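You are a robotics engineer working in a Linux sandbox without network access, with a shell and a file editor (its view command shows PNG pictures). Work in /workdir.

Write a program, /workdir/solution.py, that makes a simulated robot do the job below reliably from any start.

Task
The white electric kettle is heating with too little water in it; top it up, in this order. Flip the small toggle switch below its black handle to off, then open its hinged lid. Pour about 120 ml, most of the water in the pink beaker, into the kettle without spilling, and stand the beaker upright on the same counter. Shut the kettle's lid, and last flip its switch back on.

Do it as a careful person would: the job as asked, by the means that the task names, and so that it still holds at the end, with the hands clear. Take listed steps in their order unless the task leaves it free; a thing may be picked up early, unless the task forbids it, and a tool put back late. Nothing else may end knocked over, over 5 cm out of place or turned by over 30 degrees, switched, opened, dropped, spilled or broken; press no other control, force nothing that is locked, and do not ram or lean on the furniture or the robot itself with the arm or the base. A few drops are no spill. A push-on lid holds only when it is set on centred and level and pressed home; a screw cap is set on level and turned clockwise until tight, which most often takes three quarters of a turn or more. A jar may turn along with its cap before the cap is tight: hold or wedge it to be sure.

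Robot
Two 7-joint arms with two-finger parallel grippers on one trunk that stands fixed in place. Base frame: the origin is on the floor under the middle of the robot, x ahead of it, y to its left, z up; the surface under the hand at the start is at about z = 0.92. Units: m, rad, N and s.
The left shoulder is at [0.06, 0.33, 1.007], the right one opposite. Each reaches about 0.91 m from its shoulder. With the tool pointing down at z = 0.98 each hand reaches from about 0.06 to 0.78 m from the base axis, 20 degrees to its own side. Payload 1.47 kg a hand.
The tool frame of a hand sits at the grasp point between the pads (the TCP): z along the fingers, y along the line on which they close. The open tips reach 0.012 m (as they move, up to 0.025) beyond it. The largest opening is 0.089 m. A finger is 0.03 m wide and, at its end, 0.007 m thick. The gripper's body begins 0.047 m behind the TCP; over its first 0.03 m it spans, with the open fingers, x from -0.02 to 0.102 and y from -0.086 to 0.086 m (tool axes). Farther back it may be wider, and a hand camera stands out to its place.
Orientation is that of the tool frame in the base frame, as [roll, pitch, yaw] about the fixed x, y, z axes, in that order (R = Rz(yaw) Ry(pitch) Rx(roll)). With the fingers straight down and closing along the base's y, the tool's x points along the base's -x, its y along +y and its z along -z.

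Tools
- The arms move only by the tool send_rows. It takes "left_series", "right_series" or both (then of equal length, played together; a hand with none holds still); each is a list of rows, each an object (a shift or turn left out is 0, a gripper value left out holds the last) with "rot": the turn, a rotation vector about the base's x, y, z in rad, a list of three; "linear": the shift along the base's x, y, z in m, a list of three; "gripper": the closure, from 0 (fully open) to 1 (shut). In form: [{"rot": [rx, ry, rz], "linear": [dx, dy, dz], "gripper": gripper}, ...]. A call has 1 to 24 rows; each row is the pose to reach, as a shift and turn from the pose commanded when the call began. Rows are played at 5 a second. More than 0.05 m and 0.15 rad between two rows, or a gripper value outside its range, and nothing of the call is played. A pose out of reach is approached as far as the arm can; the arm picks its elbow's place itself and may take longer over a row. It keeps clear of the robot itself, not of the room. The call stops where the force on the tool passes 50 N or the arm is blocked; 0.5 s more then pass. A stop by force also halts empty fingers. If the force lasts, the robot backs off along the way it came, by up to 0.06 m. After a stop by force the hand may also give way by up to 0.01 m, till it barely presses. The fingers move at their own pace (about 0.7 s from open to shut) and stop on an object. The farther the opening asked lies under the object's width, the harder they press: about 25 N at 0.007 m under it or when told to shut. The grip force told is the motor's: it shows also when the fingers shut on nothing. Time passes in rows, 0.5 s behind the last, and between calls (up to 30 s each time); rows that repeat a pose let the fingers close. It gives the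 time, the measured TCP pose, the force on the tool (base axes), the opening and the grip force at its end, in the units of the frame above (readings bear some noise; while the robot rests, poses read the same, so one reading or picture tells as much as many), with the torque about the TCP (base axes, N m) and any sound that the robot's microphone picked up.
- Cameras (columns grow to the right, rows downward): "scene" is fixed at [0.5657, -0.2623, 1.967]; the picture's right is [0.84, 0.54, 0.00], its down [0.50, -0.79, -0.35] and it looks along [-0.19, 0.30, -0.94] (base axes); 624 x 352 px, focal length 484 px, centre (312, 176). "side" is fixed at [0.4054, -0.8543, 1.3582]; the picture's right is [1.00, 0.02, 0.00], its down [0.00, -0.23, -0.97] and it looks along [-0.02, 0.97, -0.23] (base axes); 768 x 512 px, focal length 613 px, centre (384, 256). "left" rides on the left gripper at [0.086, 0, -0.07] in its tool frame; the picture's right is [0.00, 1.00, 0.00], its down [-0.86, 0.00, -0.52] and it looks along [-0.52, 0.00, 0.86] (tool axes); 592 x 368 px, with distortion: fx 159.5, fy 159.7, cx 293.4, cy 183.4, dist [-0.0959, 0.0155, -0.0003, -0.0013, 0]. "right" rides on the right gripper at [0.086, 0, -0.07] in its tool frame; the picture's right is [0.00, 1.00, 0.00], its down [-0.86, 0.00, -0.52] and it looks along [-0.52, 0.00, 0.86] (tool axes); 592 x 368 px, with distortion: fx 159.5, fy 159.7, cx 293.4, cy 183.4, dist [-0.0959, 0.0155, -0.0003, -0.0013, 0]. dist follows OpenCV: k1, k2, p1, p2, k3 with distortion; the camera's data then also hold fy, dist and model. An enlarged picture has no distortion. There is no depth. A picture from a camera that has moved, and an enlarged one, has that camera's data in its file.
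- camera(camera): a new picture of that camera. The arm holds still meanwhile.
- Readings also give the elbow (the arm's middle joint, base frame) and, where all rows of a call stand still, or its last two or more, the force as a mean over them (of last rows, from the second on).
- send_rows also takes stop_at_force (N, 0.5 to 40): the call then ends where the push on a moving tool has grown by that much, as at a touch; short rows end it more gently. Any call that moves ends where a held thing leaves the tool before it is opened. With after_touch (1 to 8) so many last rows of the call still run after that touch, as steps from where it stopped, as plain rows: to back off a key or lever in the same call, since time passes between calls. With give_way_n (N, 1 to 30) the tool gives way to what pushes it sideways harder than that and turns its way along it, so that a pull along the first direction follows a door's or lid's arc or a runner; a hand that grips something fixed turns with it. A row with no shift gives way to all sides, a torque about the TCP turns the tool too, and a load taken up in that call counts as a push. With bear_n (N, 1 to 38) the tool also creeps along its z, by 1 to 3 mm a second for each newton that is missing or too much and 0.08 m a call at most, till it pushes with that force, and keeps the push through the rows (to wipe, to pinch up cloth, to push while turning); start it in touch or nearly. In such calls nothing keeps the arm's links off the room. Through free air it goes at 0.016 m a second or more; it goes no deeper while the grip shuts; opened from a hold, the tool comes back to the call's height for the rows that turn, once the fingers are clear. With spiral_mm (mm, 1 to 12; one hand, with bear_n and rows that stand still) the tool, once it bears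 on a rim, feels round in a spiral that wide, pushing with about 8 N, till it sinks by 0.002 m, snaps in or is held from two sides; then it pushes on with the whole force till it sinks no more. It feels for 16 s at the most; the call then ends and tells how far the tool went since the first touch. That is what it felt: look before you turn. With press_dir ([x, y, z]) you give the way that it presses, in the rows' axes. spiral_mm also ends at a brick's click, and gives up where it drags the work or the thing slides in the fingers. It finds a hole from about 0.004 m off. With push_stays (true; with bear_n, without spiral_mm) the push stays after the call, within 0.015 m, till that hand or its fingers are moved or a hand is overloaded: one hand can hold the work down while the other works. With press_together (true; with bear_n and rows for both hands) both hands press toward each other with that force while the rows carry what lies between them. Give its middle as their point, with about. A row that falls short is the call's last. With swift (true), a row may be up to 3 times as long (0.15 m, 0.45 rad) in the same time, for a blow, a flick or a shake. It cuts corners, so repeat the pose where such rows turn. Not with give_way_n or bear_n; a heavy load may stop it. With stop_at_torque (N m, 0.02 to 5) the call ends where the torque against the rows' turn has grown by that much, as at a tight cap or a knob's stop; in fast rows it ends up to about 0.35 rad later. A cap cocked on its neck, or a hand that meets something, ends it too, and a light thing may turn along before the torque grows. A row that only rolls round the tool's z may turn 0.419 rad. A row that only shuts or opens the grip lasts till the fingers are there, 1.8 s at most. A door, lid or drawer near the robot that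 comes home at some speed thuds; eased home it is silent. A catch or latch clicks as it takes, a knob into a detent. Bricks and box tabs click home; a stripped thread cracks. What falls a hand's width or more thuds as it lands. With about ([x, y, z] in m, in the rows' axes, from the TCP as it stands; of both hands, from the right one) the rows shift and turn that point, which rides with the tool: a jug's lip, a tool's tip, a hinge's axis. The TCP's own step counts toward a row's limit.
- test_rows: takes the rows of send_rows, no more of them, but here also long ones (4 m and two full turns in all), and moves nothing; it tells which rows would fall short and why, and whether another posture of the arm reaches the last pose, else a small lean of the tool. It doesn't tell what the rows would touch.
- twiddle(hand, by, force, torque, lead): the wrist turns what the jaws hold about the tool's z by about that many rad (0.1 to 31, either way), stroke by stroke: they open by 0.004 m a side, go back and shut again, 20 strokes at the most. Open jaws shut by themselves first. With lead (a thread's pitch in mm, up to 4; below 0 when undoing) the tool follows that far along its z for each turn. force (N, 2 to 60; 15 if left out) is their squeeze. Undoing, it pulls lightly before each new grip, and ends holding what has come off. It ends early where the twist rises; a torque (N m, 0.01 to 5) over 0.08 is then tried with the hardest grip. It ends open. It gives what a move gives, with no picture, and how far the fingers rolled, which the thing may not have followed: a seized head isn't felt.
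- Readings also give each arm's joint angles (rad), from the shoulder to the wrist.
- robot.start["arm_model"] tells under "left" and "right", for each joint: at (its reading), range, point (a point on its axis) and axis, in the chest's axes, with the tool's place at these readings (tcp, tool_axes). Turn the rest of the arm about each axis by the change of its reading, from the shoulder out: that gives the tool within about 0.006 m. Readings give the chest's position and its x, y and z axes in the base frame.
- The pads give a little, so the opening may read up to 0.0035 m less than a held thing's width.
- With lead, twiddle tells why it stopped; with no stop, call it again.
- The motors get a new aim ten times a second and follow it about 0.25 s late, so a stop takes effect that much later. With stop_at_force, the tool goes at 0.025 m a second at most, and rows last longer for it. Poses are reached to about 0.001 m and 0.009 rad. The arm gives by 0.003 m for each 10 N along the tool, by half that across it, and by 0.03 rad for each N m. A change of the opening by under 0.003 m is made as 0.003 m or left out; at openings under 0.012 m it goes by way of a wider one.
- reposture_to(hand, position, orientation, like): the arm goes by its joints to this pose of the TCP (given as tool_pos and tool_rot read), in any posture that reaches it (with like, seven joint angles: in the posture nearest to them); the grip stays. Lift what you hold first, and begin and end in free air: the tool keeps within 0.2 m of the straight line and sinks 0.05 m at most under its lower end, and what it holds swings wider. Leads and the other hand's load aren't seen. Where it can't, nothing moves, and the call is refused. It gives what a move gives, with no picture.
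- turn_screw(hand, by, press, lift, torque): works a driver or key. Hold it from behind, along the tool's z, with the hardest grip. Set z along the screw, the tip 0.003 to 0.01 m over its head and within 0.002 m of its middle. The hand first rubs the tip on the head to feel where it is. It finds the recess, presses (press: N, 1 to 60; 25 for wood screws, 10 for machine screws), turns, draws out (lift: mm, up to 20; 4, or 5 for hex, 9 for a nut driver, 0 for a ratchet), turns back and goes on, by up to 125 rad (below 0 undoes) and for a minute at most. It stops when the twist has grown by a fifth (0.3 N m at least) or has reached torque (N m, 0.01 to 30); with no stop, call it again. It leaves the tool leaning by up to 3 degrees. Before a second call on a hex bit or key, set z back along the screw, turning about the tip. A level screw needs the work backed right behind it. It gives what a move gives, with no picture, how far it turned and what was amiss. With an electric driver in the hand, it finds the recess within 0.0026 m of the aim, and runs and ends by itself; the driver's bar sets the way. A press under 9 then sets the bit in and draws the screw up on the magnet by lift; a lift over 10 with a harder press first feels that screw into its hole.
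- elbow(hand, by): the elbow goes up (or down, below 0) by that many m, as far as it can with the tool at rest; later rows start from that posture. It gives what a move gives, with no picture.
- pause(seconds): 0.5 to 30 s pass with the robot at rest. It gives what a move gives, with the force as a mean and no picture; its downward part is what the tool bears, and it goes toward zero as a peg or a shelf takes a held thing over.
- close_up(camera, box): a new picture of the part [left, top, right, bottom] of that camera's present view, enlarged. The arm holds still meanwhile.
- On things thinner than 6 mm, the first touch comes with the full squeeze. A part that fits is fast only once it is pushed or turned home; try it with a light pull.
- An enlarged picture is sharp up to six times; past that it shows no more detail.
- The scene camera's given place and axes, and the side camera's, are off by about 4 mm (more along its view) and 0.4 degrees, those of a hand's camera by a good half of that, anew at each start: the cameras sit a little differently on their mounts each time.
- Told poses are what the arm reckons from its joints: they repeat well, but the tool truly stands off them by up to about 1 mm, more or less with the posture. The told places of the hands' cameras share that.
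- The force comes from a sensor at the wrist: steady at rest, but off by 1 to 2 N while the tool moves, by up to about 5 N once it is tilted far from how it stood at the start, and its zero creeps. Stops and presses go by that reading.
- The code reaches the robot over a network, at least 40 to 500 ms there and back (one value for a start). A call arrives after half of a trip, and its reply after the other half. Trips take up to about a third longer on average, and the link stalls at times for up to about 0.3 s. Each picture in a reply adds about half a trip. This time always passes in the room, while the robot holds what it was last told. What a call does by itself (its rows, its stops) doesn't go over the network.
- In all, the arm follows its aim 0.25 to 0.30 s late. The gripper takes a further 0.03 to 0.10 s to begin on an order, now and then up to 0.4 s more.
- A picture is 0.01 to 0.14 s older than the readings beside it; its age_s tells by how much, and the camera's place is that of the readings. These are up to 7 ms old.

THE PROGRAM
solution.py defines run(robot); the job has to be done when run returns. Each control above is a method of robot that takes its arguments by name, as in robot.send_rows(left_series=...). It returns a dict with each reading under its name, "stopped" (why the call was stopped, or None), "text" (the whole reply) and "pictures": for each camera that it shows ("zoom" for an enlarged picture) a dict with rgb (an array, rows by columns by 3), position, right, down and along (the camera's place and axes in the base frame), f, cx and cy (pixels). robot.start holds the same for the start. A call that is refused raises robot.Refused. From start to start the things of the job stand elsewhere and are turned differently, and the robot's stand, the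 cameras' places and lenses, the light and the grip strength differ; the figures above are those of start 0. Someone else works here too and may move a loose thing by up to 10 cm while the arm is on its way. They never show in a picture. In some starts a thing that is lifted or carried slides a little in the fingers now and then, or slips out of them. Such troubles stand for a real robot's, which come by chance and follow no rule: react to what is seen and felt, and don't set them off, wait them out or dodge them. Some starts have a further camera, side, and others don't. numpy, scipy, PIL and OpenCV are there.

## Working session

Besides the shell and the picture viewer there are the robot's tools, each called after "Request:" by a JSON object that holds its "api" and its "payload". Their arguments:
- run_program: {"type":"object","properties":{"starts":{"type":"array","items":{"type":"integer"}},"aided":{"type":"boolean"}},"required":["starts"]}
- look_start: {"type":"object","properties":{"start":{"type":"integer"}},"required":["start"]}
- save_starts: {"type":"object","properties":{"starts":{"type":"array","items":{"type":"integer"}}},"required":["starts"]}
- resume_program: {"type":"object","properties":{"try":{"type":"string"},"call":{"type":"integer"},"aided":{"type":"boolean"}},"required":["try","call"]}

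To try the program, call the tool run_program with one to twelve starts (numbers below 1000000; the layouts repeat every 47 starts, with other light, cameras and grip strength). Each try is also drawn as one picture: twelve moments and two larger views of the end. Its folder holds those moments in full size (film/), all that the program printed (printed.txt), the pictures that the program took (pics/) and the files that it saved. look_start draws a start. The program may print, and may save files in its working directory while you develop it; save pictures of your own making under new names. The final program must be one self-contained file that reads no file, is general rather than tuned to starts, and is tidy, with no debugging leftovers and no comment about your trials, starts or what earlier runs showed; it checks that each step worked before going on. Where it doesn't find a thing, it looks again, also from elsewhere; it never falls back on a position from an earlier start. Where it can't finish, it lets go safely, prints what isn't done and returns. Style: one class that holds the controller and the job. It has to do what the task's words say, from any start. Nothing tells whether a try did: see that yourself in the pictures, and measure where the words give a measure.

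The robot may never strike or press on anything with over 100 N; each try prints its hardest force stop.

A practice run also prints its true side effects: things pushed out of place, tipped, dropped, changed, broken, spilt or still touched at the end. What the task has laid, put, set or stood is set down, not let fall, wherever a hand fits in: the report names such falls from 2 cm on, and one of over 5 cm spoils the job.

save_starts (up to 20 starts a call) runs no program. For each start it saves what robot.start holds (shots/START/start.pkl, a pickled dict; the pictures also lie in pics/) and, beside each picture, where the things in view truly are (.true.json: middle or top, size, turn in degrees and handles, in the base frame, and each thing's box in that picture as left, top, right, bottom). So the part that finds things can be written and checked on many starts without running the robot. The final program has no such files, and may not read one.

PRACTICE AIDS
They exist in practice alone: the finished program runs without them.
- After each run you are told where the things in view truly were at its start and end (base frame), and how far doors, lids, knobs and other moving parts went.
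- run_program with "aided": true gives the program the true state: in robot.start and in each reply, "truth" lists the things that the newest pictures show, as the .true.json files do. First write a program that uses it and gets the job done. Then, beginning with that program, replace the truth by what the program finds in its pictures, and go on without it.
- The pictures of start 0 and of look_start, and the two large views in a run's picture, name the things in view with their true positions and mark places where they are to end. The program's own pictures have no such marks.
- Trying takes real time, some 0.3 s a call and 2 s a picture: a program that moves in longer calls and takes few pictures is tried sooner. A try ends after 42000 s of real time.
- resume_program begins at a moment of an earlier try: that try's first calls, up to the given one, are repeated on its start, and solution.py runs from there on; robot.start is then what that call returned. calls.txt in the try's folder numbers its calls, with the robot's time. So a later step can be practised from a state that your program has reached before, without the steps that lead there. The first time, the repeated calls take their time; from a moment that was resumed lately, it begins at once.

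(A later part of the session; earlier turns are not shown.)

```bash
cd /workdir; mkdir -p dev; cat > dev/summ.py <<'E'
import json,glob,os,pickle,numpy as np
for s in sorted(int(x) for x in os.listdir('shots')):
    T={}
    for f in glob.glob(f'shots/{s}/pics/*.true.json'):
        for t in json.load(open(f))['things']:
            T.setdefault(t['name'],t)
    d=pickle.load(open(f'shots/{s}/start.pkl','rb'))
    k=T.get('electric kettle');sw=T.get('electric kettle switch');l=T.get('electric kettle lid');b=T.get('pink plastic beaker')
    print(s,'K',k['centre'],k['size'],k['yaw'],k['foot_top_z'],k['handles'])
    if sw: print('   SW',sw['centre'],sw['handles'],sw['axis'],sw['pivot'],sw['now'],sw['shut_open'])
    print('   L',l['centre'],l['handles'],l['axis'],l['pivot'],l['shut_open'])
    print('   B',b and (b['centre'],b['size']), [ (n,t.get('centre',t.get('top'))) for n,t in T.items() if 'kettle' not in n and 'beaker' not in n], list(d['pictures']))
E
python3 dev/summ.py
```

```text
0 K [0.66, 0.037, 1.034] [0.219, 0.156, 0.196] -90.0 [0.936, 1.132] [[0.66, -0.057, 1.049]]
   SW [0.564, 0.013, 0.949] [[0.559, 0.01, 0.951]] [0.5, -0.87, 0.0] [0.597, 0.032, 0.958] 14.0 [0.0, 14.0]
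   L [0.661, 0.065, 1.135] [[0.66, 0.081, 1.158]] [1.0, 0.0, 0.0] [0.66, 0.006, 1.135] [0.0, 82.0]
   B ([0.362, -0.225, 0.968], [0.072, 0.072, 0.095]) [('street counter', [0.4, 0.2, 0.92]), ('bread roll', [0.396, 0.168, 0.944]), ('enamel plate', [0.4, 0.13, 0.929])] ['scene', 'right', 'left', 'side']
1 K [0.71, 0.037, 1.034] [0.219, 0.156, 0.196] -90.0 [0.936, 1.132] [[0.71, -0.057, 1.049]]
   SW [0.614, 0.013, 0.949] [[0.609, 0.01, 0.951]] [0.5, -0.87, 0.0] [0.647, 0.032, 0.958] 14.0 [0.0, 14.0]
   L [0.711, 0.065, 1.135] [[0.71, 0.081, 1.158]] [1.0, 0.0, 0.0] [0.71, 0.006, 1.135] [0.0, 82.0]
   B ([0.543, -0.08, 0.968], [0.072, 0.072, 0.095]) [('street counter', [0.45, 0.2, 0.92]), ('bread roll', [0.446, 0.168, 0.944]), ('enamel plate', [0.45, 0.13, 0.929])] ['scene', 'right', 'left', 'side']
2 K [0.66, 0.037, 1.034] [0.219, 0.156, 0.196] -90.0 [0.936, 1.132] [[0.66, -0.057, 1.049]]
   SW [0.564, 0.013, 0.949] [[0.559, 0.01, 0.951]] [0.5, -0.87, 0.0] [0.597, 0.032, 0.958] 14.0 [0.0, 14.0]
   L [0.661, 0.065, 1.135] [[0.66, 0.081, 1.158]] [1.0, 0.0, 0.0] [0.66, 0.006, 1.135] [0.0, 82.0]
   B ([0.449, -0.164, 0.968], [0.072, 0.072, 0.095]) [('street counter', [0.4, 0.2, 0.92]), ('bread roll', [0.401, 0.095, 0.944]), ('enamel plate', [0.4, 0.13, 0.929])] ['scene', 'right', 'left', 'side']
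3 K [0.66, 0.087, 1.034] [0.219, 0.156, 0.196] -90.0 [0.936, 1.132] [[0.66, -0.007, 1.049]]
   SW [0.564, 0.063, 0.949] [[0.559, 0.06, 0.951]] [0.5, -0.87, 0.0] [0.597, 0.082, 0.958] 14.0 [0.0, 14.0]
   L [0.661, 0.115, 1.135] [[0.66, 0.131, 1.158]] [1.0, 0.0, 0.0] [0.66, 0.056, 1.135] [0.0, 82.0]
   B ([0.485, -0.097, 0.968], [0.072, 0.072, 0.095]) [('street counter', [0.4, 0.25, 0.92]), ('mesh coffee filter', [0.67, -0.35, 1.112]), ('coffee maker switch', [0.587, -0.28, 0.942]), ('glass coffee jug', [0.649, -0.362, 1.022]), ('bread roll', [0.401, 0.145, 0.944]), ('coffee maker tank', [0.67, -0.195, 1.036]), ('enamel plate', [0.4, 0.18, 0.929]), ('drip coffee maker', [0.675, -0.28, 1.08])] ['scene', 'right', 'left', 'side']
4 K [0.71, 0.037, 1.034] [0.219, 0.156, 0.196] -90.0 [0.936, 1.132] [[0.71, -0.057, 1.049]]
   SW [0.614, 0.013, 0.949] [[0.609, 0.01, 0.951]] [0.5, -0.87, 0.0] [0.647, 0.032, 0.958] 14.0 [0.0, 14.0]
   L [0.711, 0.065, 1.135] [[0.71, 0.081, 1.158]] [1.0, 0.0, 0.0] [0.71, 0.007, 1.135] [0.0, 82.0]
   B ([0.508, -0.162, 0.968], [0.072, 0.072, 0.095]) [('street counter', [0.45, 0.2, 0.92]), ('bread roll', [0.446, 0.168, 0.944]), ('enamel plate', [0.45, 0.13, 0.929])] ['scene', 'right', 'left', 'side']
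5 K [0.66, 0.087, 1.034] [0.219, 0.156, 0.196] -90.0 [0.936, 1.132] [[0.66, -0.007, 1.049]]
   SW [0.564, 0.063, 0.949] [[0.559, 0.06, 0.951]] [0.5, -0.87, 0.0] [0.597, 0.082, 0.958] 14.0 [0.0, 14.0]
   L [0.661, 0.115, 1.135] [[0.66, 0.131, 1.158]] [1.0, 0.0, 0.0] [0.66, 0.057, 1.135] [0.0, 82.0]
   B ([0.362, -0.258, 0.968], [0.072, 0.072, 0.095]) [('street counter', [0.4, 0.25, 0.92]), ('bread roll', [0.396, 0.218, 0.944]), ('enamel plate', [0.4, 0.18, 0.929])] ['scene', 'right', 'left', 'side']
6 K [0.66, 0.087, 1.034] [0.219, 0.156, 0.196] -90.0 [0.936, 1.132] [[0.66, -0.007, 1.049]]
   SW [0.564, 0.063, 0.949] [[0.559, 0.06, 0.951]] [0.5, -0.87, 0.0] [0.597, 0.082, 0.958] 14.0 [0.0, 14.0]
   L [0.661, 0.115, 1.135] [[0.66, 0.131, 1.158]] [1.0, 0.0, 0.0] [0.66, 0.056, 1.135] [0.0, 82.0]
   B ([0.406, -0.117, 0.968], [0.072, 0.072, 0.095]) [('street counter', [0.4, 0.25, 0.92]), ('bread roll', [0.401, 0.145, 0.944]), ('enamel plate', [0.4, 0.18, 0.929])] ['scene', 'right', 'left', 'side']
7 K [0.66, 0.037, 1.034] [0.219, 0.156, 0.196] -90.0 [0.936, 1.132] [[0.66, -0.057, 1.049]]
   SW [0.564, 0.013, 0.949] [[0.559, 0.01, 0.951]] [0.5, -0.87, 0.0] [0.597, 0.032, 0.958] 14.0 [0.0, 14.0]
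   L [0.661, 0.065, 1.135] [[0.66, 0.081, 1.158]] [1.0, 0.0, 0.0] [0.66, 0.006, 1.135] [0.0, 82.0]
   B ([0.321, -0.119, 0.968], [0.072, 0.072, 0.095]) [('street counter', [0.4, 0.2, 0.92]), ('bread roll', [0.401, 0.095, 0.944]), ('enamel plate', [0.4, 0.13, 0.929])] ['scene', 'right', 'left', 'side']
9 K [0.71, 0.087, 1.034] [0.219, 0.156, 0.196] -90.0 [0.936, 1.132] [[0.71, -0.007, 1.049]]
   SW [0.614, 0.063, 0.949] [[0.609, 0.06, 0.951]] [0.5, -0.87, 0.0] [0.647, 0.082, 0.958] 14.0 [0.0, 14.0]
   L [0.711, 0.115, 1.135] [[0.71, 0.131, 1.158]] [1.0, 0.0, 0.0] [0.71, 0.056, 1.135] [0.0, 82.0]
   B ([0.5, -0.155, 0.968], [0.072, 0.072, 0.095]) [('street counter', [0.45, 0.25, 0.92]), ('bread roll', [0.446, 0.218, 0.944])] ['scene', 'right', 'left', 'side']
10 K [0.66, 0.037, 1.034] [0.219, 0.156, 0.196] -90.0 [0.936, 1.132] [[0.66, -0.057, 1.049]]
   SW [0.564, 0.013, 0.949] [[0.559, 0.01, 0.951]] [0.5, -0.87, 0.0] [0.597, 0.032, 0.958] 14.0 [0.0, 14.0]
   L [0.661, 0.065, 1.135] [[0.66, 0.081, 1.158]] [1.0, 0.0, 0.0] [0.66, 0.006, 1.135] [0.0, 82.0]
   B ([0.465, -0.237, 0.968], [0.072, 0.072, 0.095]) [('street counter', [0.4, 0.2, 0.92]), ('bread roll', [0.396, 0.168, 0.944]), ('enamel plate', [0.4, 0.13, 0.929])] ['scene', 'right', 'left', 'side']
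11 K [0.66, 0.037, 1.034] [0.219, 0.156, 0.196] -90.0 [0.936, 1.132] [[0.66, -0.057, 1.049]]
   SW [0.564, 0.013, 0.949] [[0.559, 0.01, 0.951]] [0.5, -0.87, 0.0] [0.597, 0.032, 0.958] 14.0 [0.0, 14.0]
   L [0.661, 0.065, 1.135] [[0.66, 0.081, 1.158]] [1.0, 0.0, 0.0] [0.66, 0.006, 1.135] [0.0, 82.0]
   B ([0.334, -0.067, 0.968], [0.072, 0.072, 0.095]) [('street counter', [0.4, 0.2, 0.92]), ('bread roll', [0.401, 0.095, 0.944]), ('enamel plate', [0.4, 0.13, 0.929])] ['scene', 'right', 'left', 'side']
12 K [0.66, 0.037, 1.034] [0.219, 0.156, 0.196] -90.0 [0.936, 1.132] [[0.66, -0.057, 1.049]]
   SW [0.564, 0.013, 0.949] [[0.559, 0.01, 0.951]] [0.5, -0.87, 0.0] [0.597, 0.032, 0.958] 14.0 [0.0, 14.0]
   L [0.661, 0.065, 1.135] [[0.66, 0.081, 1.158]] [1.0, 0.0, 0.0] [0.66, 0.006, 1.135] [0.0, 82.0]
   B ([0.382, -0.133, 0.968], [0.072, 0.072, 0.095]) [('street counter', [0.4, 0.2, 0.92]), ('bread roll', [0.396, 0.168, 0.944]), ('enamel plate', [0.4, 0.13, 0.929])] ['scene', 'right', 'left', 'side']
13 K [0.66, 0.087, 1.034] [0.219, 0.156, 0.196] -90.0 [0.936, 1.132] [[0.66, -0.007, 1.049]]
   SW [0.564, 0.063, 0.949] [[0.559, 0.06, 0.951]] [0.5, -0.87, 0.0] [0.597, 0.082, 0.958] 14.0 [0.0, 14.0]
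   L [0.661, 0.115, 1.135] [[0.66, 0.131, 1.158]] [1.0, 0.0, 0.0] [0.66, 0.057, 1.135] [0.0, 82.0]
   B ([0.386, -0.106, 0.968], [0.072, 0.072, 0.095]) [('street counter', [0.4, 0.25, 0.92]), ('bread roll', [0.396, 0.218, 0.944]), ('enamel plate', [0.4, 0.18, 0.929])] ['scene', 'right', 'left', 'side']
14 K [0.66, 0.037, 1.034] [0.219, 0.156, 0.196] -90.0 [0.936, 1.132] [[0.66, -0.057, 1.049]]
   SW [0.564, 0.013, 0.949] [[0.559, 0.01, 0.951]] [0.5, -0.87, 0.0] [0.597, 0.032, 0.958] 14.0 [0.0, 14.0]
   L [0.661, 0.065, 1.135] [[0.66, 0.081, 1.158]] [1.0, 0.0, 0.0] [0.66, 0.006, 1.135] [0.0, 82.0]
   B ([0.343, -0.181, 0.968], [0.072, 0.072, 0.095]) [('street counter', [0.4, 0.2, 0.92]), ('bread roll', [0.401, 0.095, 0.944]), ('enamel plate', [0.4, 0.13, 0.929])] ['scene', 'right', 'left', 'side']
15 K [0.76, 0.037, 1.034] [0.219, 0.156, 0.196] -90.0 [0.936, 1.132] [[0.76, -0.057, 1.049]]
   SW [0.664, 0.013, 0.949] [[0.659, 0.01, 0.951]] [0.5, -0.87, 0.0] [0.697, 0.032, 0.958] 14.0 [0.0, 14.0]
   L [0.761, 0.065, 1.135] [[0.76, 0.081, 1.158]] [1.0, 0.0, 0.0] [0.76, 0.006, 1.135] [0.0, 82.0]
   B ([0.486, -0.259, 0.968], [0.072, 0.072, 0.095]) [('street counter', [0.5, 0.2, 0.92]), ('bread roll', [0.501, 0.095, 0.944])] ['scene', 'right', 'left', 'side']
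16 K [0.71, 0.087, 1.034] [0.219, 0.156, 0.196] -90.0 [0.936, 1.132] [[0.71, -0.007, 1.049]]
   SW [0.614, 0.063, 0.949] [[0.609, 0.06, 0.951]] [0.5, -0.87, 0.0] [0.647, 0.082, 0.958] 14.0 [0.0, 14.0]
   L [0.711, 0.115, 1.135] [[0.71, 0.131, 1.158]] [1.0, 0.0, 0.0] [0.71, 0.056, 1.135] [0.0, 82.0]
   B ([0.474, -0.067, 0.968], [0.072, 0.072, 0.095]) [('street counter', [0.45, 0.25, 0.92]), ('bread roll', [0.446, 0.218, 0.944])] ['scene', 'right', 'left', 'side']
17 K [0.66, 0.037, 1.034] [0.219, 0.156, 0.196] -90.0 [0.936, 1.132] [[0.66, -0.057, 1.049]]
   SW [0.564, 0.013, 0.949] [[0.559, 0.01, 0.951]] [0.5, -0.87, 0.0] [0.597, 0.032, 0.958] 14.0 [0.0, 14.0]
   L [0.661, 0.065, 1.135] [[0.66, 0.081, 1.158]] [1.0, 0.0, 0.0] [0.66, 0.007, 1.135] [0.0, 82.0]
   B ([0.374, -0.022, 0.968], [0.072, 0.072, 0.095]) [('street counter', [0.4, 0.2, 0.92]), ('bread roll', [0.396, 0.168, 0.944]), ('enamel plate', [0.4, 0.13, 0.929])] ['scene', 'right', 'left', 'side']
18 K [0.66, -0.013, 1.034] [0.219, 0.156, 0.196] -90.0 [0.936, 1.132] [[0.66, -0.107, 1.049]]
   SW [0.564, -0.037, 0.949] [[0.559, -0.04, 0.951]] [0.5, -0.87, 0.0] [0.597, -0.018, 0.958] 14.0 [0.0, 14.0]
   L [0.661, 0.015, 1.135] [[0.66, 0.031, 1.158]] [1.0, 0.0, 0.0] [0.66, -0.044, 1.135] [0.0, 82.0]
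   B ([0.487, -0.263, 0.968], [0.072, 0.072, 0.095]) [('street counter', [0.4, 0.15, 0.92]), ('bread roll', [0.396, 0.118, 0.944]), ('enamel plate', [0.4, 0.08, 0.929])] ['scene', 'right', 'left', 'side']
19 K [0.66, 0.037, 1.034] [0.219, 0.156, 0.196] -90.0 [0.936, 1.132] [[0.66, -0.057, 1.049]]
   SW [0.564, 0.013, 0.949] [[0.559, 0.01, 0.951]] [0.5, -0.87, 0.0] [0.597, 0.032, 0.958] 14.0 [0.0, 14.0]
   L [0.661, 0.065, 1.135] [[0.66, 0.081, 1.158]] [1.0, 0.0, 0.0] [0.66, 0.006, 1.135] [0.0, 82.0]
   B ([0.441, -0.058, 0.968], [0.072, 0.072, 0.095]) [('street counter', [0.4, 0.2, 0.92]), ('bread roll', [0.396, 0.168, 0.944]), ('enamel plate', [0.4, 0.13, 0.929])] ['scene', 'right', 'left', 'side']
20 K [0.66, 0.037, 1.034] [0.219, 0.156, 0.196] -90.0 [0.936, 1.132] [[0.66, -0.057, 1.049]]
   SW [0.564, 0.013, 0.949] [[0.559, 0.01, 0.951]] [0.5, -0.87, 0.0] [0.597, 0.032, 0.958] 14.0 [0.0, 14.0]
   L [0.661, 0.065, 1.135] [[0.66, 0.081, 1.158]] [1.0, 0.0, 0.0] [0.66, 0.006, 1.135] [0.0, 82.0]
   B ([0.38, -0.234, 0.968], [0.072, 0.072, 0.095]) [('street counter', [0.4, 0.2, 0.92]), ('bread roll', [0.396, 0.168, 0.944]), ('enamel plate', [0.4, 0.13, 0.929])] ['scene', 'right', 'left', 'side']
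21 K [0.66, 0.037, 1.034] [0.219, 0.156, 0.196] -90.0 [0.936, 1.132] [[0.66, -0.057, 1.049]]
   SW [0.564, 0.013, 0.949] [[0.559, 0.01, 0.951]] [0.5, -0.87, 0.0] [0.597, 0.032, 0.958] 14.0 [0.0, 14.0]
   L [0.661, 0.065, 1.135] [[0.66, 0.081, 1.158]] [1.0, 0.0, 0.0] [0.66, 0.006, 1.135] [0.0, 82.0]
   B ([0.474, -0.054, 0.968], [0.072, 0.072, 0.095]) [('street counter', [0.4, 0.2, 0.92]), ('bread roll', [0.396, 0.168, 0.944]), ('enamel plate', [0.4, 0.13, 0.929])] ['scene', 'right', 'left', 'side']
22 K [0.66, 0.087, 1.034] [0.219, 0.156, 0.196] -90.0 [0.936, 1.132] [[0.66, -0.007, 1.049]]
   SW [0.564, 0.063, 0.949] [[0.559, 0.06, 0.951]] [0.5, -0.87, 0.0] [0.597, 0.082, 0.958] 14.0 [0.0, 14.0]
   L [0.661, 0.115, 1.135] [[0.66, 0.131, 1.158]] [1.0, 0.0, 0.0] [0.66, 0.056, 1.135] [0.0, 82.0]
   B ([0.469, -0.134, 0.968], [0.072, 0.072, 0.095]) [('street counter', [0.4, 0.25, 0.92]), ('mesh coffee filter', [0.67, -0.35, 1.112]), ('coffee maker switch', [0.587, -0.28, 0.942]), ('glass coffee jug', [0.649, -0.362, 1.022]), ('bread roll', [0.401, 0.145, 0.944]), ('coffee maker tank', [0.67, -0.195, 1.036]), ('enamel plate', [0.4, 0.18, 0.929]), ('drip coffee maker', [0.675, -0.28, 1.08])] ['scene', 'right', 'left', 'side']
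23 K [0.66, 0.087, 1.034] [0.219, 0.156, 0.196] -90.0 [0.936, 1.132] [[0.66, -0.007, 1.049]]
   SW [0.564, 0.063, 0.949] [[0.559, 0.06, 0.951]] [0.5, -0.87, 0.0] [0.597, 0.082, 0.958] 14.0 [0.0, 14.0]
   L [0.661, 0.115, 1.135] [[0.66, 0.131, 1.158]] [1.0, 0.0, 0.0] [0.66, 0.057, 1.135] [0.0, 82.0]
   B ([0.458, -0.128, 0.968], [0.072, 0.072, 0.095]) [('street counter', [0.4, 0.25, 0.92]), ('bread roll', [0.396, 0.218, 0.944]), ('enamel plate', [0.4, 0.18, 0.929])] ['scene', 'right', 'left', 'side']
24 K [0.71, 0.037, 1.034] [0.219, 0.156, 0.196] -90.0 [0.936, 1.132] [[0.71, -0.057, 1.049]]
   SW [0.614, 0.013, 0.949] [[0.609, 0.01, 0.951]] [0.5, -0.87, 0.0] [0.647, 0.032, 0.958] 14.0 [0.0, 14.0]
   L [0.711, 0.065, 1.135] [[0.71, 0.081, 1.158]] [1.0, 0.0, 0.0] [0.71, 0.006, 1.135] [0.0, 82.0]
   B ([0.447, -0.12, 0.968], [0.072, 0.072, 0.095]) [('street counter', [0.45, 0.2, 0.92]), ('bread roll', [0.446, 0.168, 0.944]), ('enamel plate', [0.45, 0.13, 0.929])] ['scene', 'right', 'left', 'side']
25 K [0.71, 0.037, 1.034] [0.219, 0.156, 0.196] -90.0 [0.936, 1.132] [[0.71, -0.057, 1.049]]
   SW [0.614, 0.013, 0.949] [[0.609, 0.01, 0.951]] [0.5, -0.87, 0.0] [0.647, 0.032, 0.958] 14.0 [0.0, 14.0]
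   L [0.711, 0.065, 1.135] [[0.71, 0.081, 1.158]] [1.0, 0.0, 0.0] [0.71, 0.006, 1.135] [0.0, 82.0]
   B ([0.497, -0.111, 0.968], [0.072, 0.072, 0.095]) [('street counter', [0.45, 0.2, 0.92]), ('bread roll', [0.446, 0.168, 0.944]), ('enamel plate', [0.45, 0.13, 0.929])] ['scene', 'right', 'left', 'side']
26 K [0.71, -0.013, 1.034] [0.219, 0.156, 0.196] -90.0 [0.936, 1.132] [[0.71, -0.107, 1.049]]
   SW [0.614, -0.037, 0.949] [[0.609, -0.04, 0.951]] [0.5, -0.87, 0.0] [0.647, -0.018, 0.958] 14.0 [0.0, 14.0]
   L [0.711, 0.015, 1.135] [[0.71, 0.031, 1.158]] [1.0, 0.0, 0.0] [0.71, -0.043, 1.135] [0.0, 82.0]
   B ([0.422, -0.183, 0.968], [0.072, 0.072, 0.095]) [('street counter', [0.45, 0.15, 0.92]), ('bread roll', [0.446, 0.118, 0.944]), ('enamel plate', [0.45, 0.08, 0.929])] ['scene', 'right', 'left', 'side']
27 K [0.71, 0.037, 1.034] [0.219, 0.156, 0.196] -90.0 [0.936, 1.132] [[0.71, -0.057, 1.049]]
   SW [0.614, 0.013, 0.949] [[0.609, 0.01, 0.951]] [0.5, -0.87, 0.0] [0.647, 0.032, 0.958] 14.0 [0.0, 14.0]
   L [0.711, 0.065, 1.135] [[0.71, 0.081, 1.158]] [1.0, 0.0, 0.0] [0.71, 0.006, 1.135] [0.0, 82.0]
   B ([0.519, -0.219, 0.968], [0.072, 0.072, 0.095]) [('street counter', [0.45, 0.2, 0.92]), ('bread roll', [0.446, 0.168, 0.944]), ('enamel plate', [0.45, 0.13, 0.929])] ['scene', 'right', 'left', 'side']
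28 K [0.71, -0.013, 1.034] [0.219, 0.156, 0.196] -90.0 [0.936, 1.132] [[0.71, -0.107, 1.049]]
   SW [0.614, -0.037, 0.949] [[0.609, -0.04, 0.951]] [0.5, -0.87, 0.0] [0.647, -0.018, 0.958] 14.0 [0.0, 14.0]
   L [0.711, 0.015, 1.135] [[0.71, 0.031, 1.158]] [1.0, 0.0, 0.0] [0.71, -0.043, 1.135] [0.0, 82.0]
   B ([0.518, -0.327, 0.968], [0.072, 0.072, 0.095]) [('street counter', [0.45, 0.15, 0.92]), ('bread roll', [0.446, 0.118, 0.944]), ('enamel plate', [0.45, 0.08, 0.929])] ['scene', 'right', 'left', 'side']
29 K [0.66, -0.013, 1.034] [0.219, 0.156, 0.196] -90.0 [0.936, 1.132] [[0.66, -0.107, 1.049]]
   SW [0.564, -0.037, 0.949] [[0.559, -0.04, 0.951]] [0.5, -0.87, 0.0] [0.597, -0.018, 0.958] 14.0 [0.0, 14.0]
   L [0.661, 0.015, 1.135] [[0.66, 0.031, 1.158]] [1.0, 0.0, 0.0] [0.66, -0.043, 1.135] [0.0, 82.0]
   B ([0.373, -0.345, 0.968], [0.072, 0.072, 0.095]) [('street counter', [0.4, 0.15, 0.92]), ('bread roll', [0.396, 0.118, 0.944]), ('enamel plate', [0.4, 0.08, 0.929])] ['scene', 'right', 'left', 'side']
30 K [0.66, -0.013, 1.034] [0.219, 0.156, 0.196] -90.0 [0.936, 1.132] [[0.66, -0.107, 1.049]]
   SW [0.564, -0.037, 0.949] [[0.559, -0.04, 0.951]] [0.5, -0.87, 0.0] [0.597, -0.018, 0.958] 14.0 [0.0, 14.0]
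   L [0.661, 0.015, 1.135] [[0.66, 0.031, 1.158]] [1.0, 0.0, 0.0] [0.66, -0.044, 1.135] [0.0, 82.0]
   B ([0.46, -0.118, 0.968], [0.072, 0.072, 0.095]) [('street counter', [0.4, 0.15, 0.92]), ('bread roll', [0.396, 0.118, 0.944]), ('enamel plate', [0.4, 0.08, 0.929])] ['scene', 'right', 'left', 'side']
31 K [0.66, 0.037, 1.034] [0.219, 0.156, 0.196] -90.0 [0.936, 1.132] [[0.66, -0.057, 1.049]]
   SW [0.564, 0.013, 0.949] [[0.559, 0.01, 0.951]] [0.5, -0.87, 0.0] [0.597, 0.032, 0.958] 14.0 [0.0, 14.0]
   L [0.661, 0.065, 1.135] [[0.66, 0.081, 1.158]] [1.0, 0.0, 0.0] [0.66, 0.007, 1.135] [0.0, 82.0]
   B ([0.39, -0.118, 0.968], [0.072, 0.072, 0.095]) [('street counter', [0.4, 0.2, 0.92]), ('bread roll', [0.396, 0.168, 0.944]), ('enamel plate', [0.4, 0.13, 0.929])] ['scene', 'right', 'left', 'side']
32 K [0.66, -0.013, 1.034] [0.219, 0.156, 0.196] -90.0 [0.936, 1.132] [[0.66, -0.107, 1.049]]
   SW [0.564, -0.037, 0.949] [[0.559, -0.04, 0.951]] [0.5, -0.87, 0.0] [0.597, -0.018, 0.958] 14.0 [0.0, 14.0]
   L [0.661, 0.015, 1.135] [[0.66, 0.031, 1.158]] [1.0, 0.0, 0.0] [0.66, -0.043, 1.135] [0.0, 82.0]
   B ([0.444, -0.276, 0.968], [0.072, 0.072, 0.095]) [('street counter', [0.4, 0.15, 0.92]), ('bread roll', [0.396, 0.118, 0.944]), ('enamel plate', [0.4, 0.08, 0.929])] ['scene', 'right', 'left', 'side']
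33 K [0.66, 0.087, 1.034] [0.219, 0.156, 0.196] -90.0 [0.936, 1.132] [[0.66, -0.007, 1.049]]
   SW [0.564, 0.063, 0.949] [[0.559, 0.06, 0.951]] [0.5, -0.87, 0.0] [0.597, 0.082, 0.958] 14.0 [0.0, 14.0]
   L [0.661, 0.115, 1.135] [[0.66, 0.131, 1.158]] [1.0, 0.0, 0.0] [0.66, 0.057, 1.135] [0.0, 82.0]
   B ([0.345, -0.046, 0.968], [0.072, 0.072, 0.095]) [('street counter', [0.4, 0.25, 0.92]), ('bread roll', [0.396, 0.218, 0.944]), ('enamel plate', [0.4, 0.18, 0.929])] ['scene', 'right', 'left', 'side']
34 K [0.66, 0.037, 1.034] [0.219, 0.156, 0.196] -90.0 [0.936, 1.132] [[0.66, -0.057, 1.049]]
   SW [0.564, 0.013, 0.949] [[0.559, 0.01, 0.951]] [0.5, -0.87, 0.0] [0.597, 0.032, 0.958] 14.0 [0.0, 14.0]
   L [0.661, 0.065, 1.135] [[0.66, 0.081, 1.158]] [1.0, 0.0, 0.0] [0.66, 0.007, 1.135] [0.0, 82.0]
   B ([0.369, -0.055, 0.968], [0.072, 0.072, 0.095]) [('street counter', [0.4, 0.2, 0.92]), ('bread roll', [0.396, 0.168, 0.944]), ('enamel plate', [0.4, 0.13, 0.929])] ['scene', 'right', 'left', 'side']
35 K [0.66, -0.013, 1.034] [0.219, 0.156, 0.196] -90.0 [0.936, 1.132] [[0.66, -0.107, 1.049]]
   SW [0.564, -0.037, 0.949] [[0.559, -0.04, 0.951]] [0.5, -0.87, 0.0] [0.597, -0.018, 0.958] 14.0 [0.0, 14.0]
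   L [0.661, 0.015, 1.135] [[0.66, 0.031, 1.158]] [1.0, 0.0, 0.0] [0.66, -0.044, 1.135] [0.0, 82.0]
   B ([0.335, -0.167, 0.968], [0.072, 0.072, 0.095]) [('street counter', [0.4, 0.15, 0.92]), ('bread roll', [0.396, 0.118, 0.944]), ('enamel plate', [0.4, 0.08, 0.929])] ['scene', 'right', 'left', 'side']
36 K [0.66, 0.037, 1.034] [0.219, 0.156, 0.196] -90.0 [0.936, 1.132] [[0.66, -0.057, 1.049]]
   SW [0.564, 0.013, 0.949] [[0.559, 0.01, 0.951]] [0.5, -0.87, 0.0] [0.597, 0.032, 0.958] 14.0 [0.0, 14.0]
   L [0.661, 0.065, 1.135] [[0.66, 0.081, 1.158]] [1.0, 0.0, 0.0] [0.66, 0.006, 1.135] [0.0, 82.0]
   B ([0.471, -0.255, 0.968], [0.072, 0.072, 0.095]) [('street counter', [0.4, 0.2, 0.92]), ('bread roll', [0.396, 0.168, 0.944]), ('enamel plate', [0.4, 0.13, 0.929])] ['scene', 'right', 'left', 'side']
37 K [0.66, 0.037, 1.034] [0.219, 0.156, 0.196] -90.0 [0.936, 1.132] [[0.66, -0.057, 1.049]]
   SW [0.564, 0.013, 0.949] [[0.559, 0.01, 0.951]] [0.5, -0.87, 0.0] [0.597, 0.032, 0.958] 14.0 [0.0, 14.0]
   L [0.661, 0.065, 1.135] [[0.66, 0.081, 1.158]] [1.0, 0.0, 0.0] [0.66, 0.007, 1.135] [0.0, 82.0]
   B ([0.413, -0.264, 0.968], [0.072, 0.072, 0.095]) [('street counter', [0.4, 0.2, 0.92]), ('bread roll', [0.401, 0.095, 0.944]), ('enamel plate', [0.4, 0.13, 0.929])] ['scene', 'right', 'left', 'side']
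38 K [0.66, 0.087, 1.034] [0.219, 0.156, 0.196] -90.0 [0.936, 1.132] [[0.66, -0.007, 1.049]]
   SW [0.564, 0.063, 0.949] [[0.559, 0.06, 0.951]] [0.5, -0.87, 0.0] [0.597, 0.082, 0.958] 14.0 [0.0, 14.0]
   L [0.661, 0.115, 1.135] [[0.66, 0.131, 1.158]] [1.0, 0.0, 0.0] [0.66, 0.057, 1.135] [0.0, 82.0]
   B ([0.336, 0.005, 0.968], [0.072, 0.072, 0.095]) [('street counter', [0.4, 0.25, 0.92]), ('bread roll', [0.401, 0.145, 0.944]), ('enamel plate', [0.4, 0.18, 0.929])] ['scene', 'right', 'left', 'side']
39 K [0.71, -0.013, 1.034] [0.219, 0.156, 0.196] -90.0 [0.936, 1.132] [[0.71, -0.107, 1.049]]
   SW [0.614, -0.037, 0.949] [[0.609, -0.04, 0.951]] [0.5, -0.87, 0.0] [0.647, -0.018, 0.958] 14.0 [0.0, 14.0]
   L [0.711, 0.015, 1.135] [[0.71, 0.031, 1.158]] [1.0, 0.0, 0.0] [0.71, -0.043, 1.135] [0.0, 82.0]
   B ([0.445, -0.308, 0.968], [0.072, 0.072, 0.095]) [('street counter', [0.45, 0.15, 0.92]), ('bread roll', [0.446, 0.118, 0.944]), ('enamel plate', [0.45, 0.08, 0.929])] ['scene', 'right', 'left', 'side']
40 K [0.66, -0.013, 1.034] [0.219, 0.156, 0.196] -90.0 [0.936, 1.132] [[0.66, -0.107, 1.049]]
   SW [0.564, -0.037, 0.949] [[0.559, -0.04, 0.951]] [0.5, -0.87, 0.0] [0.597, -0.018, 0.958] 14.0 [0.0, 14.0]
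   L [0.661, 0.015, 1.135] [[0.66, 0.031, 1.158]] [1.0, 0.0, 0.0] [0.66, -0.044, 1.135] [0.0, 82.0]
   B ([0.378, -0.077, 0.968], [0.072, 0.072, 0.095]) [('street counter', [0.4, 0.15, 0.92]), ('bread roll', [0.396, 0.118, 0.944]), ('enamel plate', [0.4, 0.08, 0.929])] ['scene', 'right', 'left', 'side']
41 K [0.76, 0.037, 1.034] [0.219, 0.156, 0.196] -90.0 [0.936, 1.132] [[0.76, -0.057, 1.049]]
   SW [0.664, 0.013, 0.949] [[0.659, 0.01, 0.951]] [0.5, -0.87, 0.0] [0.697, 0.032, 0.958] 14.0 [0.0, 14.0]
   L [0.761, 0.065, 1.135] [[0.76, 0.081, 1.158]] [1.0, 0.0, 0.0] [0.76, 0.006, 1.135] [0.0, 82.0]
   B ([0.474, -0.242, 0.968], [0.072, 0.072, 0.095]) [('street counter', [0.5, 0.2, 0.92]), ('bread roll', [0.501, 0.095, 0.944])] ['scene', 'right', 'left', 'side']
42 K [0.66, -0.013, 1.034] [0.219, 0.156, 0.196] -90.0 [0.936, 1.132] [[0.66, -0.107, 1.049]]
   SW [0.564, -0.037, 0.949] [[0.559, -0.04, 0.951]] [0.5, -0.87, 0.0] [0.597, -0.018, 0.958] 14.0 [0.0, 14.0]
   L [0.661, 0.015, 1.135] [[0.66, 0.031, 1.158]] [1.0, 0.0, 0.0] [0.66, -0.043, 1.135] [0.0, 82.0]
   B ([0.42, -0.327, 0.968], [0.072, 0.072, 0.095]) [('street counter', [0.4, 0.15, 0.92]), ('bread roll', [0.396, 0.118, 0.944]), ('enamel plate', [0.4, 0.08, 0.929])] ['scene', 'right', 'left', 'side']
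43 K [0.71, -0.113, 1.034] [0.219, 0.156, 0.196] -90.0 [0.936, 1.132] [[0.71, -0.207, 1.049]]
   SW [0.614, -0.137, 0.949] [[0.609, -0.14, 0.951]] [0.5, -0.87, 0.0] [0.647, -0.118, 0.958] 14.0 [0.0, 14.0]
   L [0.711, -0.085, 1.135] [[0.71, -0.069, 1.158]] [1.0, 0.0, 0.0] [0.71, -0.144, 1.135] [0.0, 82.0]
   B ([0.405, -0.402, 0.968], [0.072, 0.072, 0.095]) [('street counter', [0.45, 0.05, 0.92]), ('bread roll', [0.446, 0.018, 0.944]), ('enamel plate', [0.45, -0.02, 0.929])] ['scene', 'right', 'left', 'side']
44 K [0.66, -0.013, 1.034] [0.219, 0.156, 0.196] -90.0 [0.936, 1.132] [[0.66, -0.107, 1.049]]
   SW [0.564, -0.037, 0.949] [[0.559, -0.04, 0.951]] [0.5, -0.87, 0.0] [0.597, -0.018, 0.958] 14.0 [0.0, 14.0]
   L [0.661, 0.015, 1.135] [[0.66, 0.031, 1.158]] [1.0, 0.0, 0.0] [0.66, -0.044, 1.135] [0.0, 82.0]
   B ([0.429, -0.353, 0.968], [0.072, 0.072, 0.095]) [('street counter', [0.4, 0.15, 0.92]), ('bread roll', [0.396, 0.118, 0.944]), ('enamel plate', [0.4, 0.08, 0.929])] ['scene', 'right', 'left', 'side']
45 K [0.66, -0.013, 1.034] [0.219, 0.156, 0.196] -90.0 [0.936, 1.132] [[0.66, -0.107, 1.049]]
   SW [0.564, -0.037, 0.949] [[0.559, -0.04, 0.951]] [0.5, -0.87, 0.0] [0.597, -0.018, 0.958] 14.0 [0.0, 14.0]
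   L [0.661, 0.015, 1.135] [[0.66, 0.031, 1.158]] [1.0, 0.0, 0.0] [0.66, -0.043, 1.135] [0.0, 82.0]
   B ([0.327, -0.132, 0.968], [0.072, 0.072, 0.095]) [('street counter', [0.4, 0.15, 0.92]), ('bread roll', [0.396, 0.118, 0.944]), ('enamel plate', [0.4, 0.08, 0.929])] ['scene', 'right', 'left', 'side']
46 K [0.66, 0.037, 1.034] [0.219, 0.156, 0.196] -90.0 [0.936, 1.132] [[0.66, -0.057, 1.049]]
   SW [0.564, 0.013, 0.949] [[0.559, 0.01, 0.951]] [0.5, -0.87, 0.0] [0.597, 0.032, 0.958] 14.0 [0.0, 14.0]
   L [0.661, 0.065, 1.135] [[0.66, 0.081, 1.158]] [1.0, 0.0, 0.0] [0.66, 0.007, 1.135] [0.0, 82.0]
   B ([0.353, -0.151, 0.968], [0.072, 0.072, 0.095]) [('street counter', [0.4, 0.2, 0.92]), ('bread roll', [0.396, 0.168, 0.944]), ('enamel plate', [0.4, 0.13, 0.929])] ['scene', 'right', 'left', 'side']
47 K [0.66, 0.037, 1.034] [0.219, 0.156, 0.196] -90.0 [0.936, 1.132] [[0.66, -0.057, 1.049]]
   SW [0.564, 0.013, 0.949] [[0.559, 0.01, 0.951]] [0.5, -0.87, 0.0] [0.597, 0.032, 0.958] 14.0 [0.0, 14.0]
   L [0.661, 0.065, 1.135] [[0.66, 0.081, 1.158]] [1.0, 0.0, 0.0] [0.66, 0.006, 1.135] [0.0, 82.0]
   B ([0.362, -0.225, 0.968], [0.072, 0.072, 0.095]) [('street counter', [0.4, 0.2, 0.92]), ('bread roll', [0.396, 0.168, 0.944]), ('enamel plate', [0.4, 0.13, 0.929])] ['scene', 'right', 'left', 'side']
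48 K [0.71, 0.037, 1.034] [0.219, 0.156, 0.196] -90.0 [0.936, 1.132] [[0.71, -0.057, 1.049]]
   SW [0.614, 0.013, 0.949] [[0.609, 0.01, 0.951]] [0.5, -0.87, 0.0] [0.647, 0.032, 0.958] 14.0 [0.0, 14.0]
   L [0.711, 0.065, 1.135] [[0.71, 0.081, 1.158]] [1.0, 0.0, 0.0] [0.71, 0.006, 1.135] [0.0, 82.0]
   B ([0.543, -0.08, 0.968], [0.072, 0.072, 0.095]) [('street counter', [0.45, 0.2, 0.92]), ('bread roll', [0.446, 0.168, 0.944]), ('enamel plate', [0.45, 0.13, 0.929])] ['scene', 'right', 'left', 'side']
49 K [0.66, 0.037, 1.034] [0.219, 0.156, 0.196] -90.0 [0.936, 1.132] [[0.66, -0.057, 1.049]]
   SW [0.564, 0.013, 0.949] [[0.559, 0.01, 0.951]] [0.5, -0.87, 0.0] [0.597, 0.032, 0.958] 14.0 [0.0, 14.0]
   L [0.661, 0.065, 1.135] [[0.66, 0.081, 1.158]] [1.0, 0.0, 0.0] [0.66, 0.007, 1.135] [0.0, 82.0]
   B ([0.449, -0.164, 0.968], [0.072, 0.072, 0.095]) [('street counter', [0.4, 0.2, 0.92]), ('bread roll', [0.396, 0.168, 0.944]), ('enamel plate', [0.4, 0.13, 0.929])] ['scene', 'right', 'left', 'side']
```

```bash
cd /workdir; cat > dev/mont.py <<'E'
import sys,pickle,numpy as np,cv2
cam=sys.argv[1]; ss=[int(x) for x in sys.argv[3:]]; 
ims=[]
for s in ss:
    d=pickle.load(open(f'shots/{s}/start.pkl','rb'))
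    im=d['pictures'][cam]['rgb'][:,:,::-1].copy()
    im=cv2.resize(im,(624,int(im.shape[0]*624/im.shape[1])))
    cv2.putText(im,str(s),(5,20),0,0.7,(0,255,255),2)
    ims.append(im)
h=max(i.shape[0] for i in ims)
ims=[np.pad(i,((0,h-i.shape[0]),(0,0),(0,0))) for i in ims]
while len(ims)%3: ims.append(ims[0]*0)
cv2.imwrite(sys.argv[2],np.vstack([np.hstack(ims[i:i+3]) for i in range(0,len(ims),3)]))
E
python3 dev/mont.py scene dev/m.png 1 3 5 9 15 17 22 28 33 38 43 45
python3 - <<'E'
import pickle,os,numpy as np
for s in sorted(int(x) for x in os.listdir('/workdir/shots'))[::4]:
    d=pickle.load(open(f'/workdir/shots/{s}/start.pkl','rb'))
    P=d['pictures']
    print(s,[(c,P[c]['position'].round(2).tolist(),P[c]['f'],P[c]['rgb'].shape[:2]) for c in ('scene','side')],P['right']['f'],P['right']['rgb'].shape[:2],d['left_tool_pos'],d['right_tool_pos'])
E
```

```text
0 [('scene', [0.57, -0.26, 1.97], 483.6, (352, 624)), ('side', [0.41, -0.85, 1.36], 613.3, (512, 768))] 159.5 (368, 592) [0.2966, 0.1209, 1.3406] [0.3064, -0.0938, 1.341]
4 [('scene', [0.73, -0.11, 1.94], 349.5, (352, 624)), ('side', [0.53, -0.77, 1.44], 595.5, (512, 768))] 159.5 (368, 592) [0.2775, 0.1608, 1.3411] [0.2938, -0.1264, 1.3408]
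9 [('scene', [0.76, 0.02, 1.94], 379.6, (352, 624)), ('side', [0.67, 0.74, 1.43], 611.1, (512, 768))] 159.5 (368, 592) [0.2721, 0.169, 1.3409] [0.3077, -0.0877, 1.3406]
13 [('scene', [0.61, -0.09, 1.96], 446.1, (352, 624)), ('side', [0.5, -0.74, 1.42], 617.4, (512, 768))] 159.5 (368, 592) [0.2714, 0.1698, 1.3409] [0.3093, -0.0821, 1.3414]
17 [('scene', [0.56, -0.09, 1.96], 396.4, (352, 624)), ('side', [0.47, -0.74, 1.39], 665.4, (512, 768))] 159.5 (368, 592) [0.2749, 0.1646, 1.3409] [0.2976, -0.1207, 1.341]
21 [('scene', [0.62, -0.03, 1.95], 381.7, (352, 624)), ('side', [0.78, -0.63, 1.45], 628.3, (512, 768))] 159.5 (368, 592) [0.2826, 0.1505, 1.3408] [0.3067, -0.0935, 1.3409]
25 [('scene', [0.74, -0.06, 1.94], 355.9, (352, 624)), ('side', [0.77, -0.69, 1.44], 623.7, (512, 768))] 159.5 (368, 592) [0.2825, 0.1511, 1.3408] [0.2961, -0.1221, 1.341]
29 [('scene', [0.57, -0.09, 2.0], 348.0, (352, 624)), ('side', [0.53, -0.92, 1.43], 599.5, (512, 768))] 159.5 (368, 592) [0.3066, 0.0929, 1.341] [0.2674, -0.1762, 1.3408]
33 [('scene', [0.69, 0.18, 1.93], 417.3, (352, 624)), ('side', [0.43, 0.81, 1.44], 683.4, (512, 768))] 159.5 (368, 592) [0.2686, 0.174, 1.3408] [0.306, -0.0961, 1.3407]
37 [('scene', [0.65, -0.32, 1.93], 445.2, (352, 624)), ('side', [0.61, -0.81, 1.47], 586.5, (512, 768))] 159.5 (368, 592) [0.3009, 0.1099, 1.3408] [0.292, -0.1306, 1.3403]
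41 [('scene', [0.84, -0.09, 1.94], 362.8, (352, 624)), ('side', [0.15, -0.76, 1.4], 581.4, (512, 768))] 159.5 (368, 592) [0.3047, 0.0989, 1.3406] [0.2955, -0.1233, 1.3408]
45 [('scene', [0.54, -0.29, 1.95], 483.6, (352, 624)), ('side', [0.61, -0.8, 1.37], 661.5, (512, 768))] 159.5 (368, 592) [0.3066, 0.093, 1.3408] [0.2824, -0.1517, 1.3403]
49 [('scene', [0.38, 0.08, 1.97], 434.7, (352, 624)), ('side', [0.23, 0.7, 1.4], 654.0, (512, 768))] 159.5 (368, 592) [0.2844, 0.148, 1.341] [0.2994, -0.1157, 1.3405]
```

View /workdir/dev/m.png

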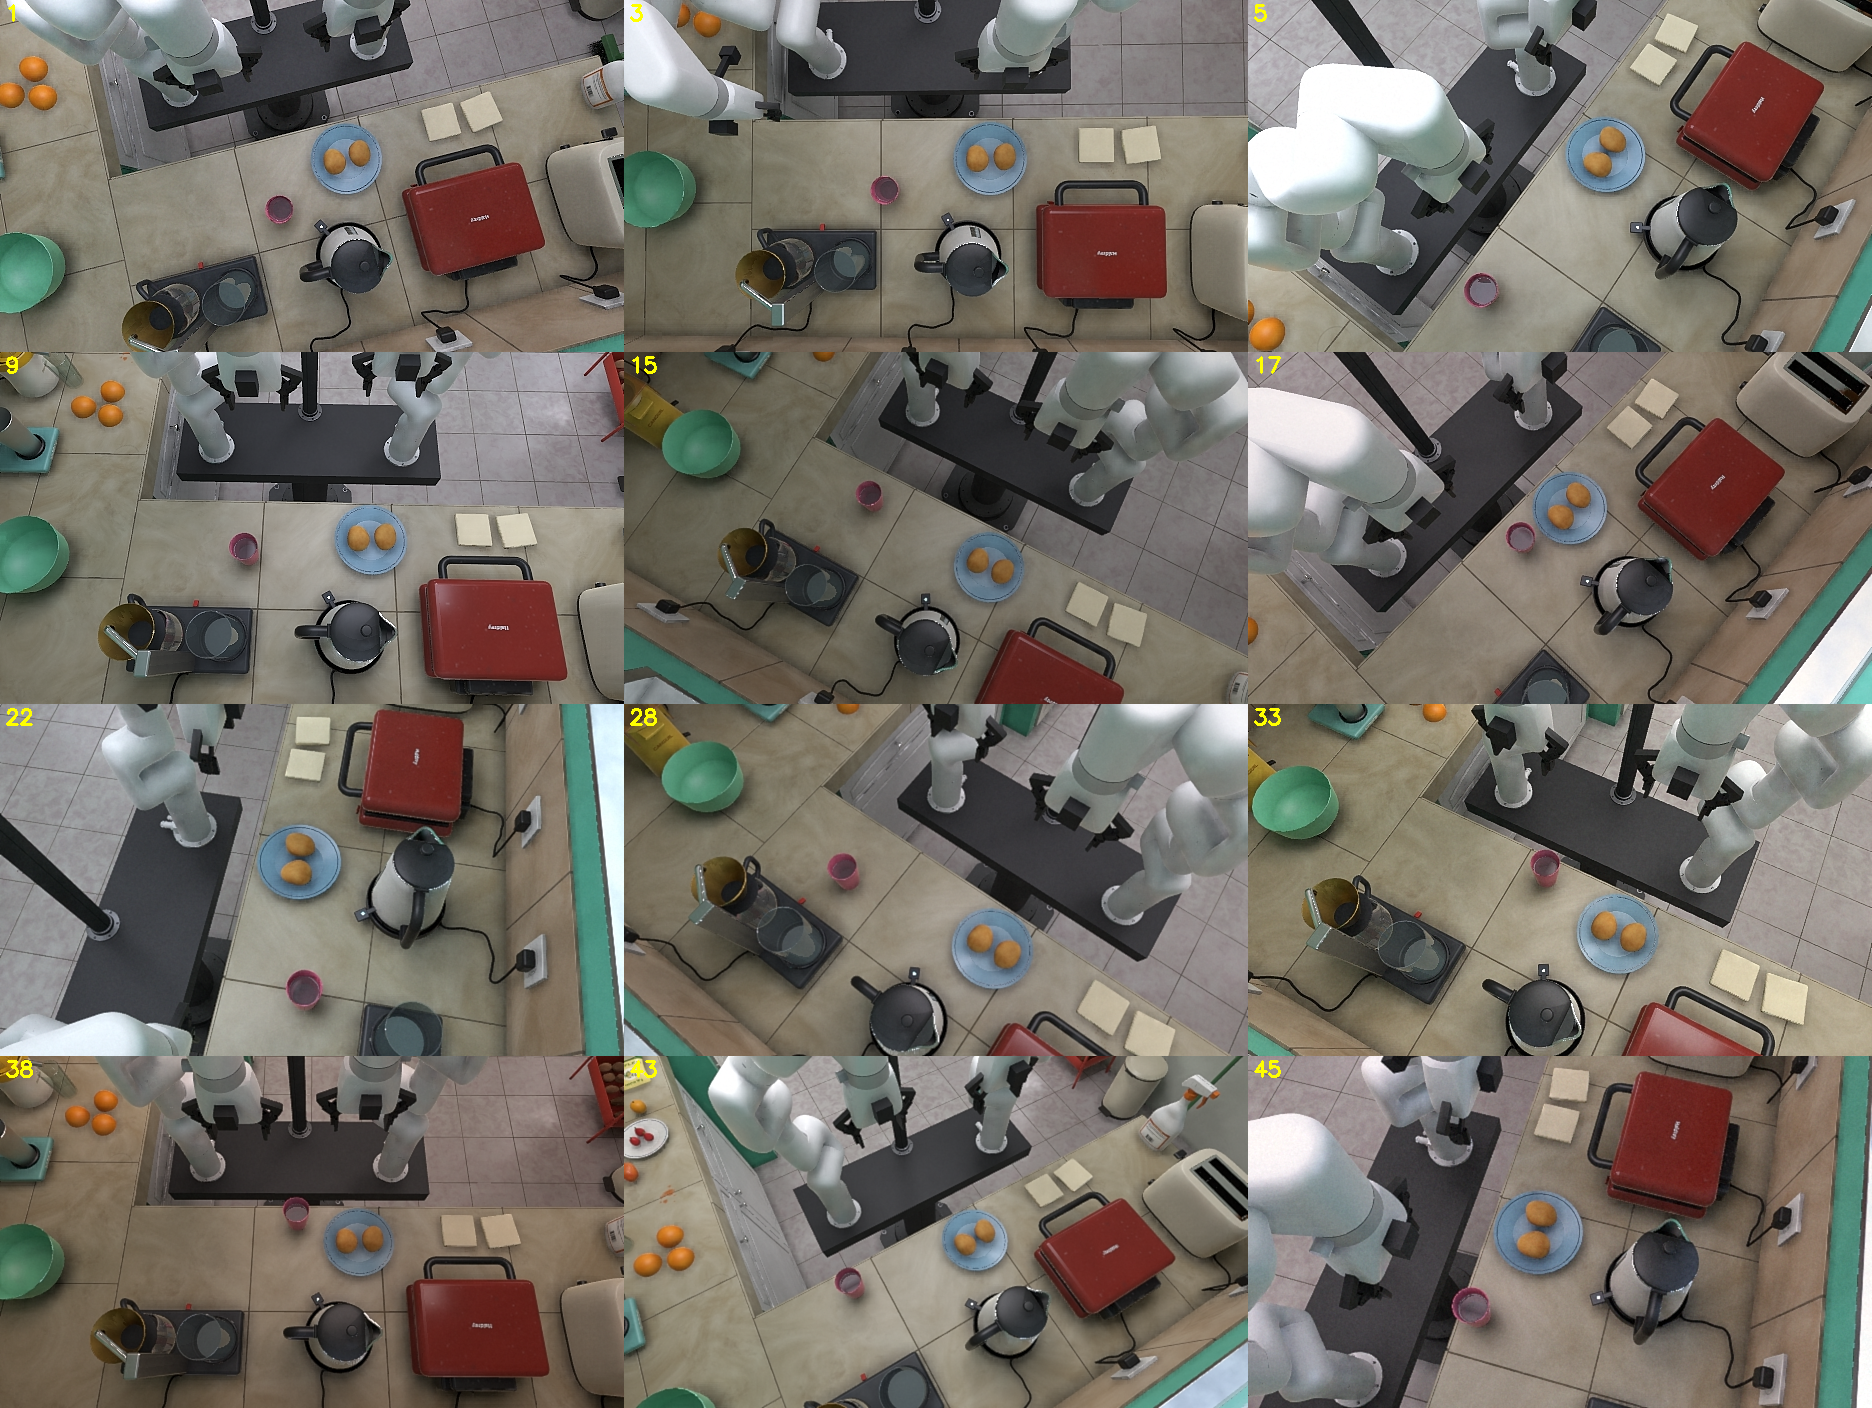

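```bash
cd /workdir; python3 - <<'E'
import pickle,os,numpy as np
for s in sorted(int(x) for x in os.listdir('/workdir/shots')):
    d=pickle.load(open(f'/workdir/shots/{s}/start.pkl','rb'))
    l,r=np.array(d['left_tool_pos']),np.array(d['right_tool_pos'])
    if abs(l[0]-.29)>.04 or abs(r[0]-.29)>.04 or abs(l[2]-1.34)>.01 or abs(r[2]-1.34)>.01 or abs(r[1]+.12)>.08 or abs(l[1]-.13)>.08:
        print(s,l,d['left_tool_rot'],r,d['right_tool_rot'],d['left_joint angles'],d['right_joint angles'],d['chest position'])
E
cat > solution.py <<'E'
import numpy as np, pickle
def proj(c,p):
    d=np.array(p)-c['position']
    z=d@c['along']
    return c['cx']+c['f']*(d@c['right'])/z, c['cy']+c['f']*(d@c['down'])/z, z
def run(robot):
    T={t['name']:t for t in robot.start['truth']} if isinstance(robot.start['truth'],list) else robot.start['truth']
    print(type(robot.start['truth']), list(T))
    print([m for m in dir(robot) if not m.startswith('_')])
    for cam in ('scene','side'):
        c=robot.start['pictures'][cam]
        for p,r in ((T['electric kettle']['centre'],0.15),(T['electric kettle switch']['centre'],0.05),(T['electric kettle lid']['centre'],0.09),(T['pink plastic beaker']['centre'],0.07)):
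            u,v,z=proj(c,p); h=r*c['f']/z
            H,W=c['rgb'].shape[:2]
            box=[int(max(0,u-h*1.3)),int(max(0,v-h)),int(min(W,u+h*1.3)),int(min(H,v+h))]
            o=robot.close_up(camera=cam,box=box)
            print(box,{k:(v.shape if k=='rgb' else v) for k,v in o['pictures']['zoom'].items()})
    print(o['text'])
E
```

```text
3 [0.2758 0.1625 1.3407] [3.142, 0.0, 3.14] [ 0.327  -0.3303  1.2294] [3.142, 0.0, 3.141] [0.731, -0.213, -0.049, 1.068, -0.014, 2.286, -2.468] [1.4, -0.84, -0.565, 1.705, -0.49, 2.135, -2.419] [-0.0001, 0.0002, 1.0071]
22 [0.2764 0.162  1.3407] [3.14, -0.002, 3.142] [ 0.3269 -0.33    1.2297] [3.142, 0.0, 3.141] [0.728, -0.209, -0.047, 1.066, -0.012, 2.288, -2.468] [1.4, -0.838, -0.565, 1.705, -0.49, 2.133, -2.419] [-0.0002, 0.0001, 1.0071]
```

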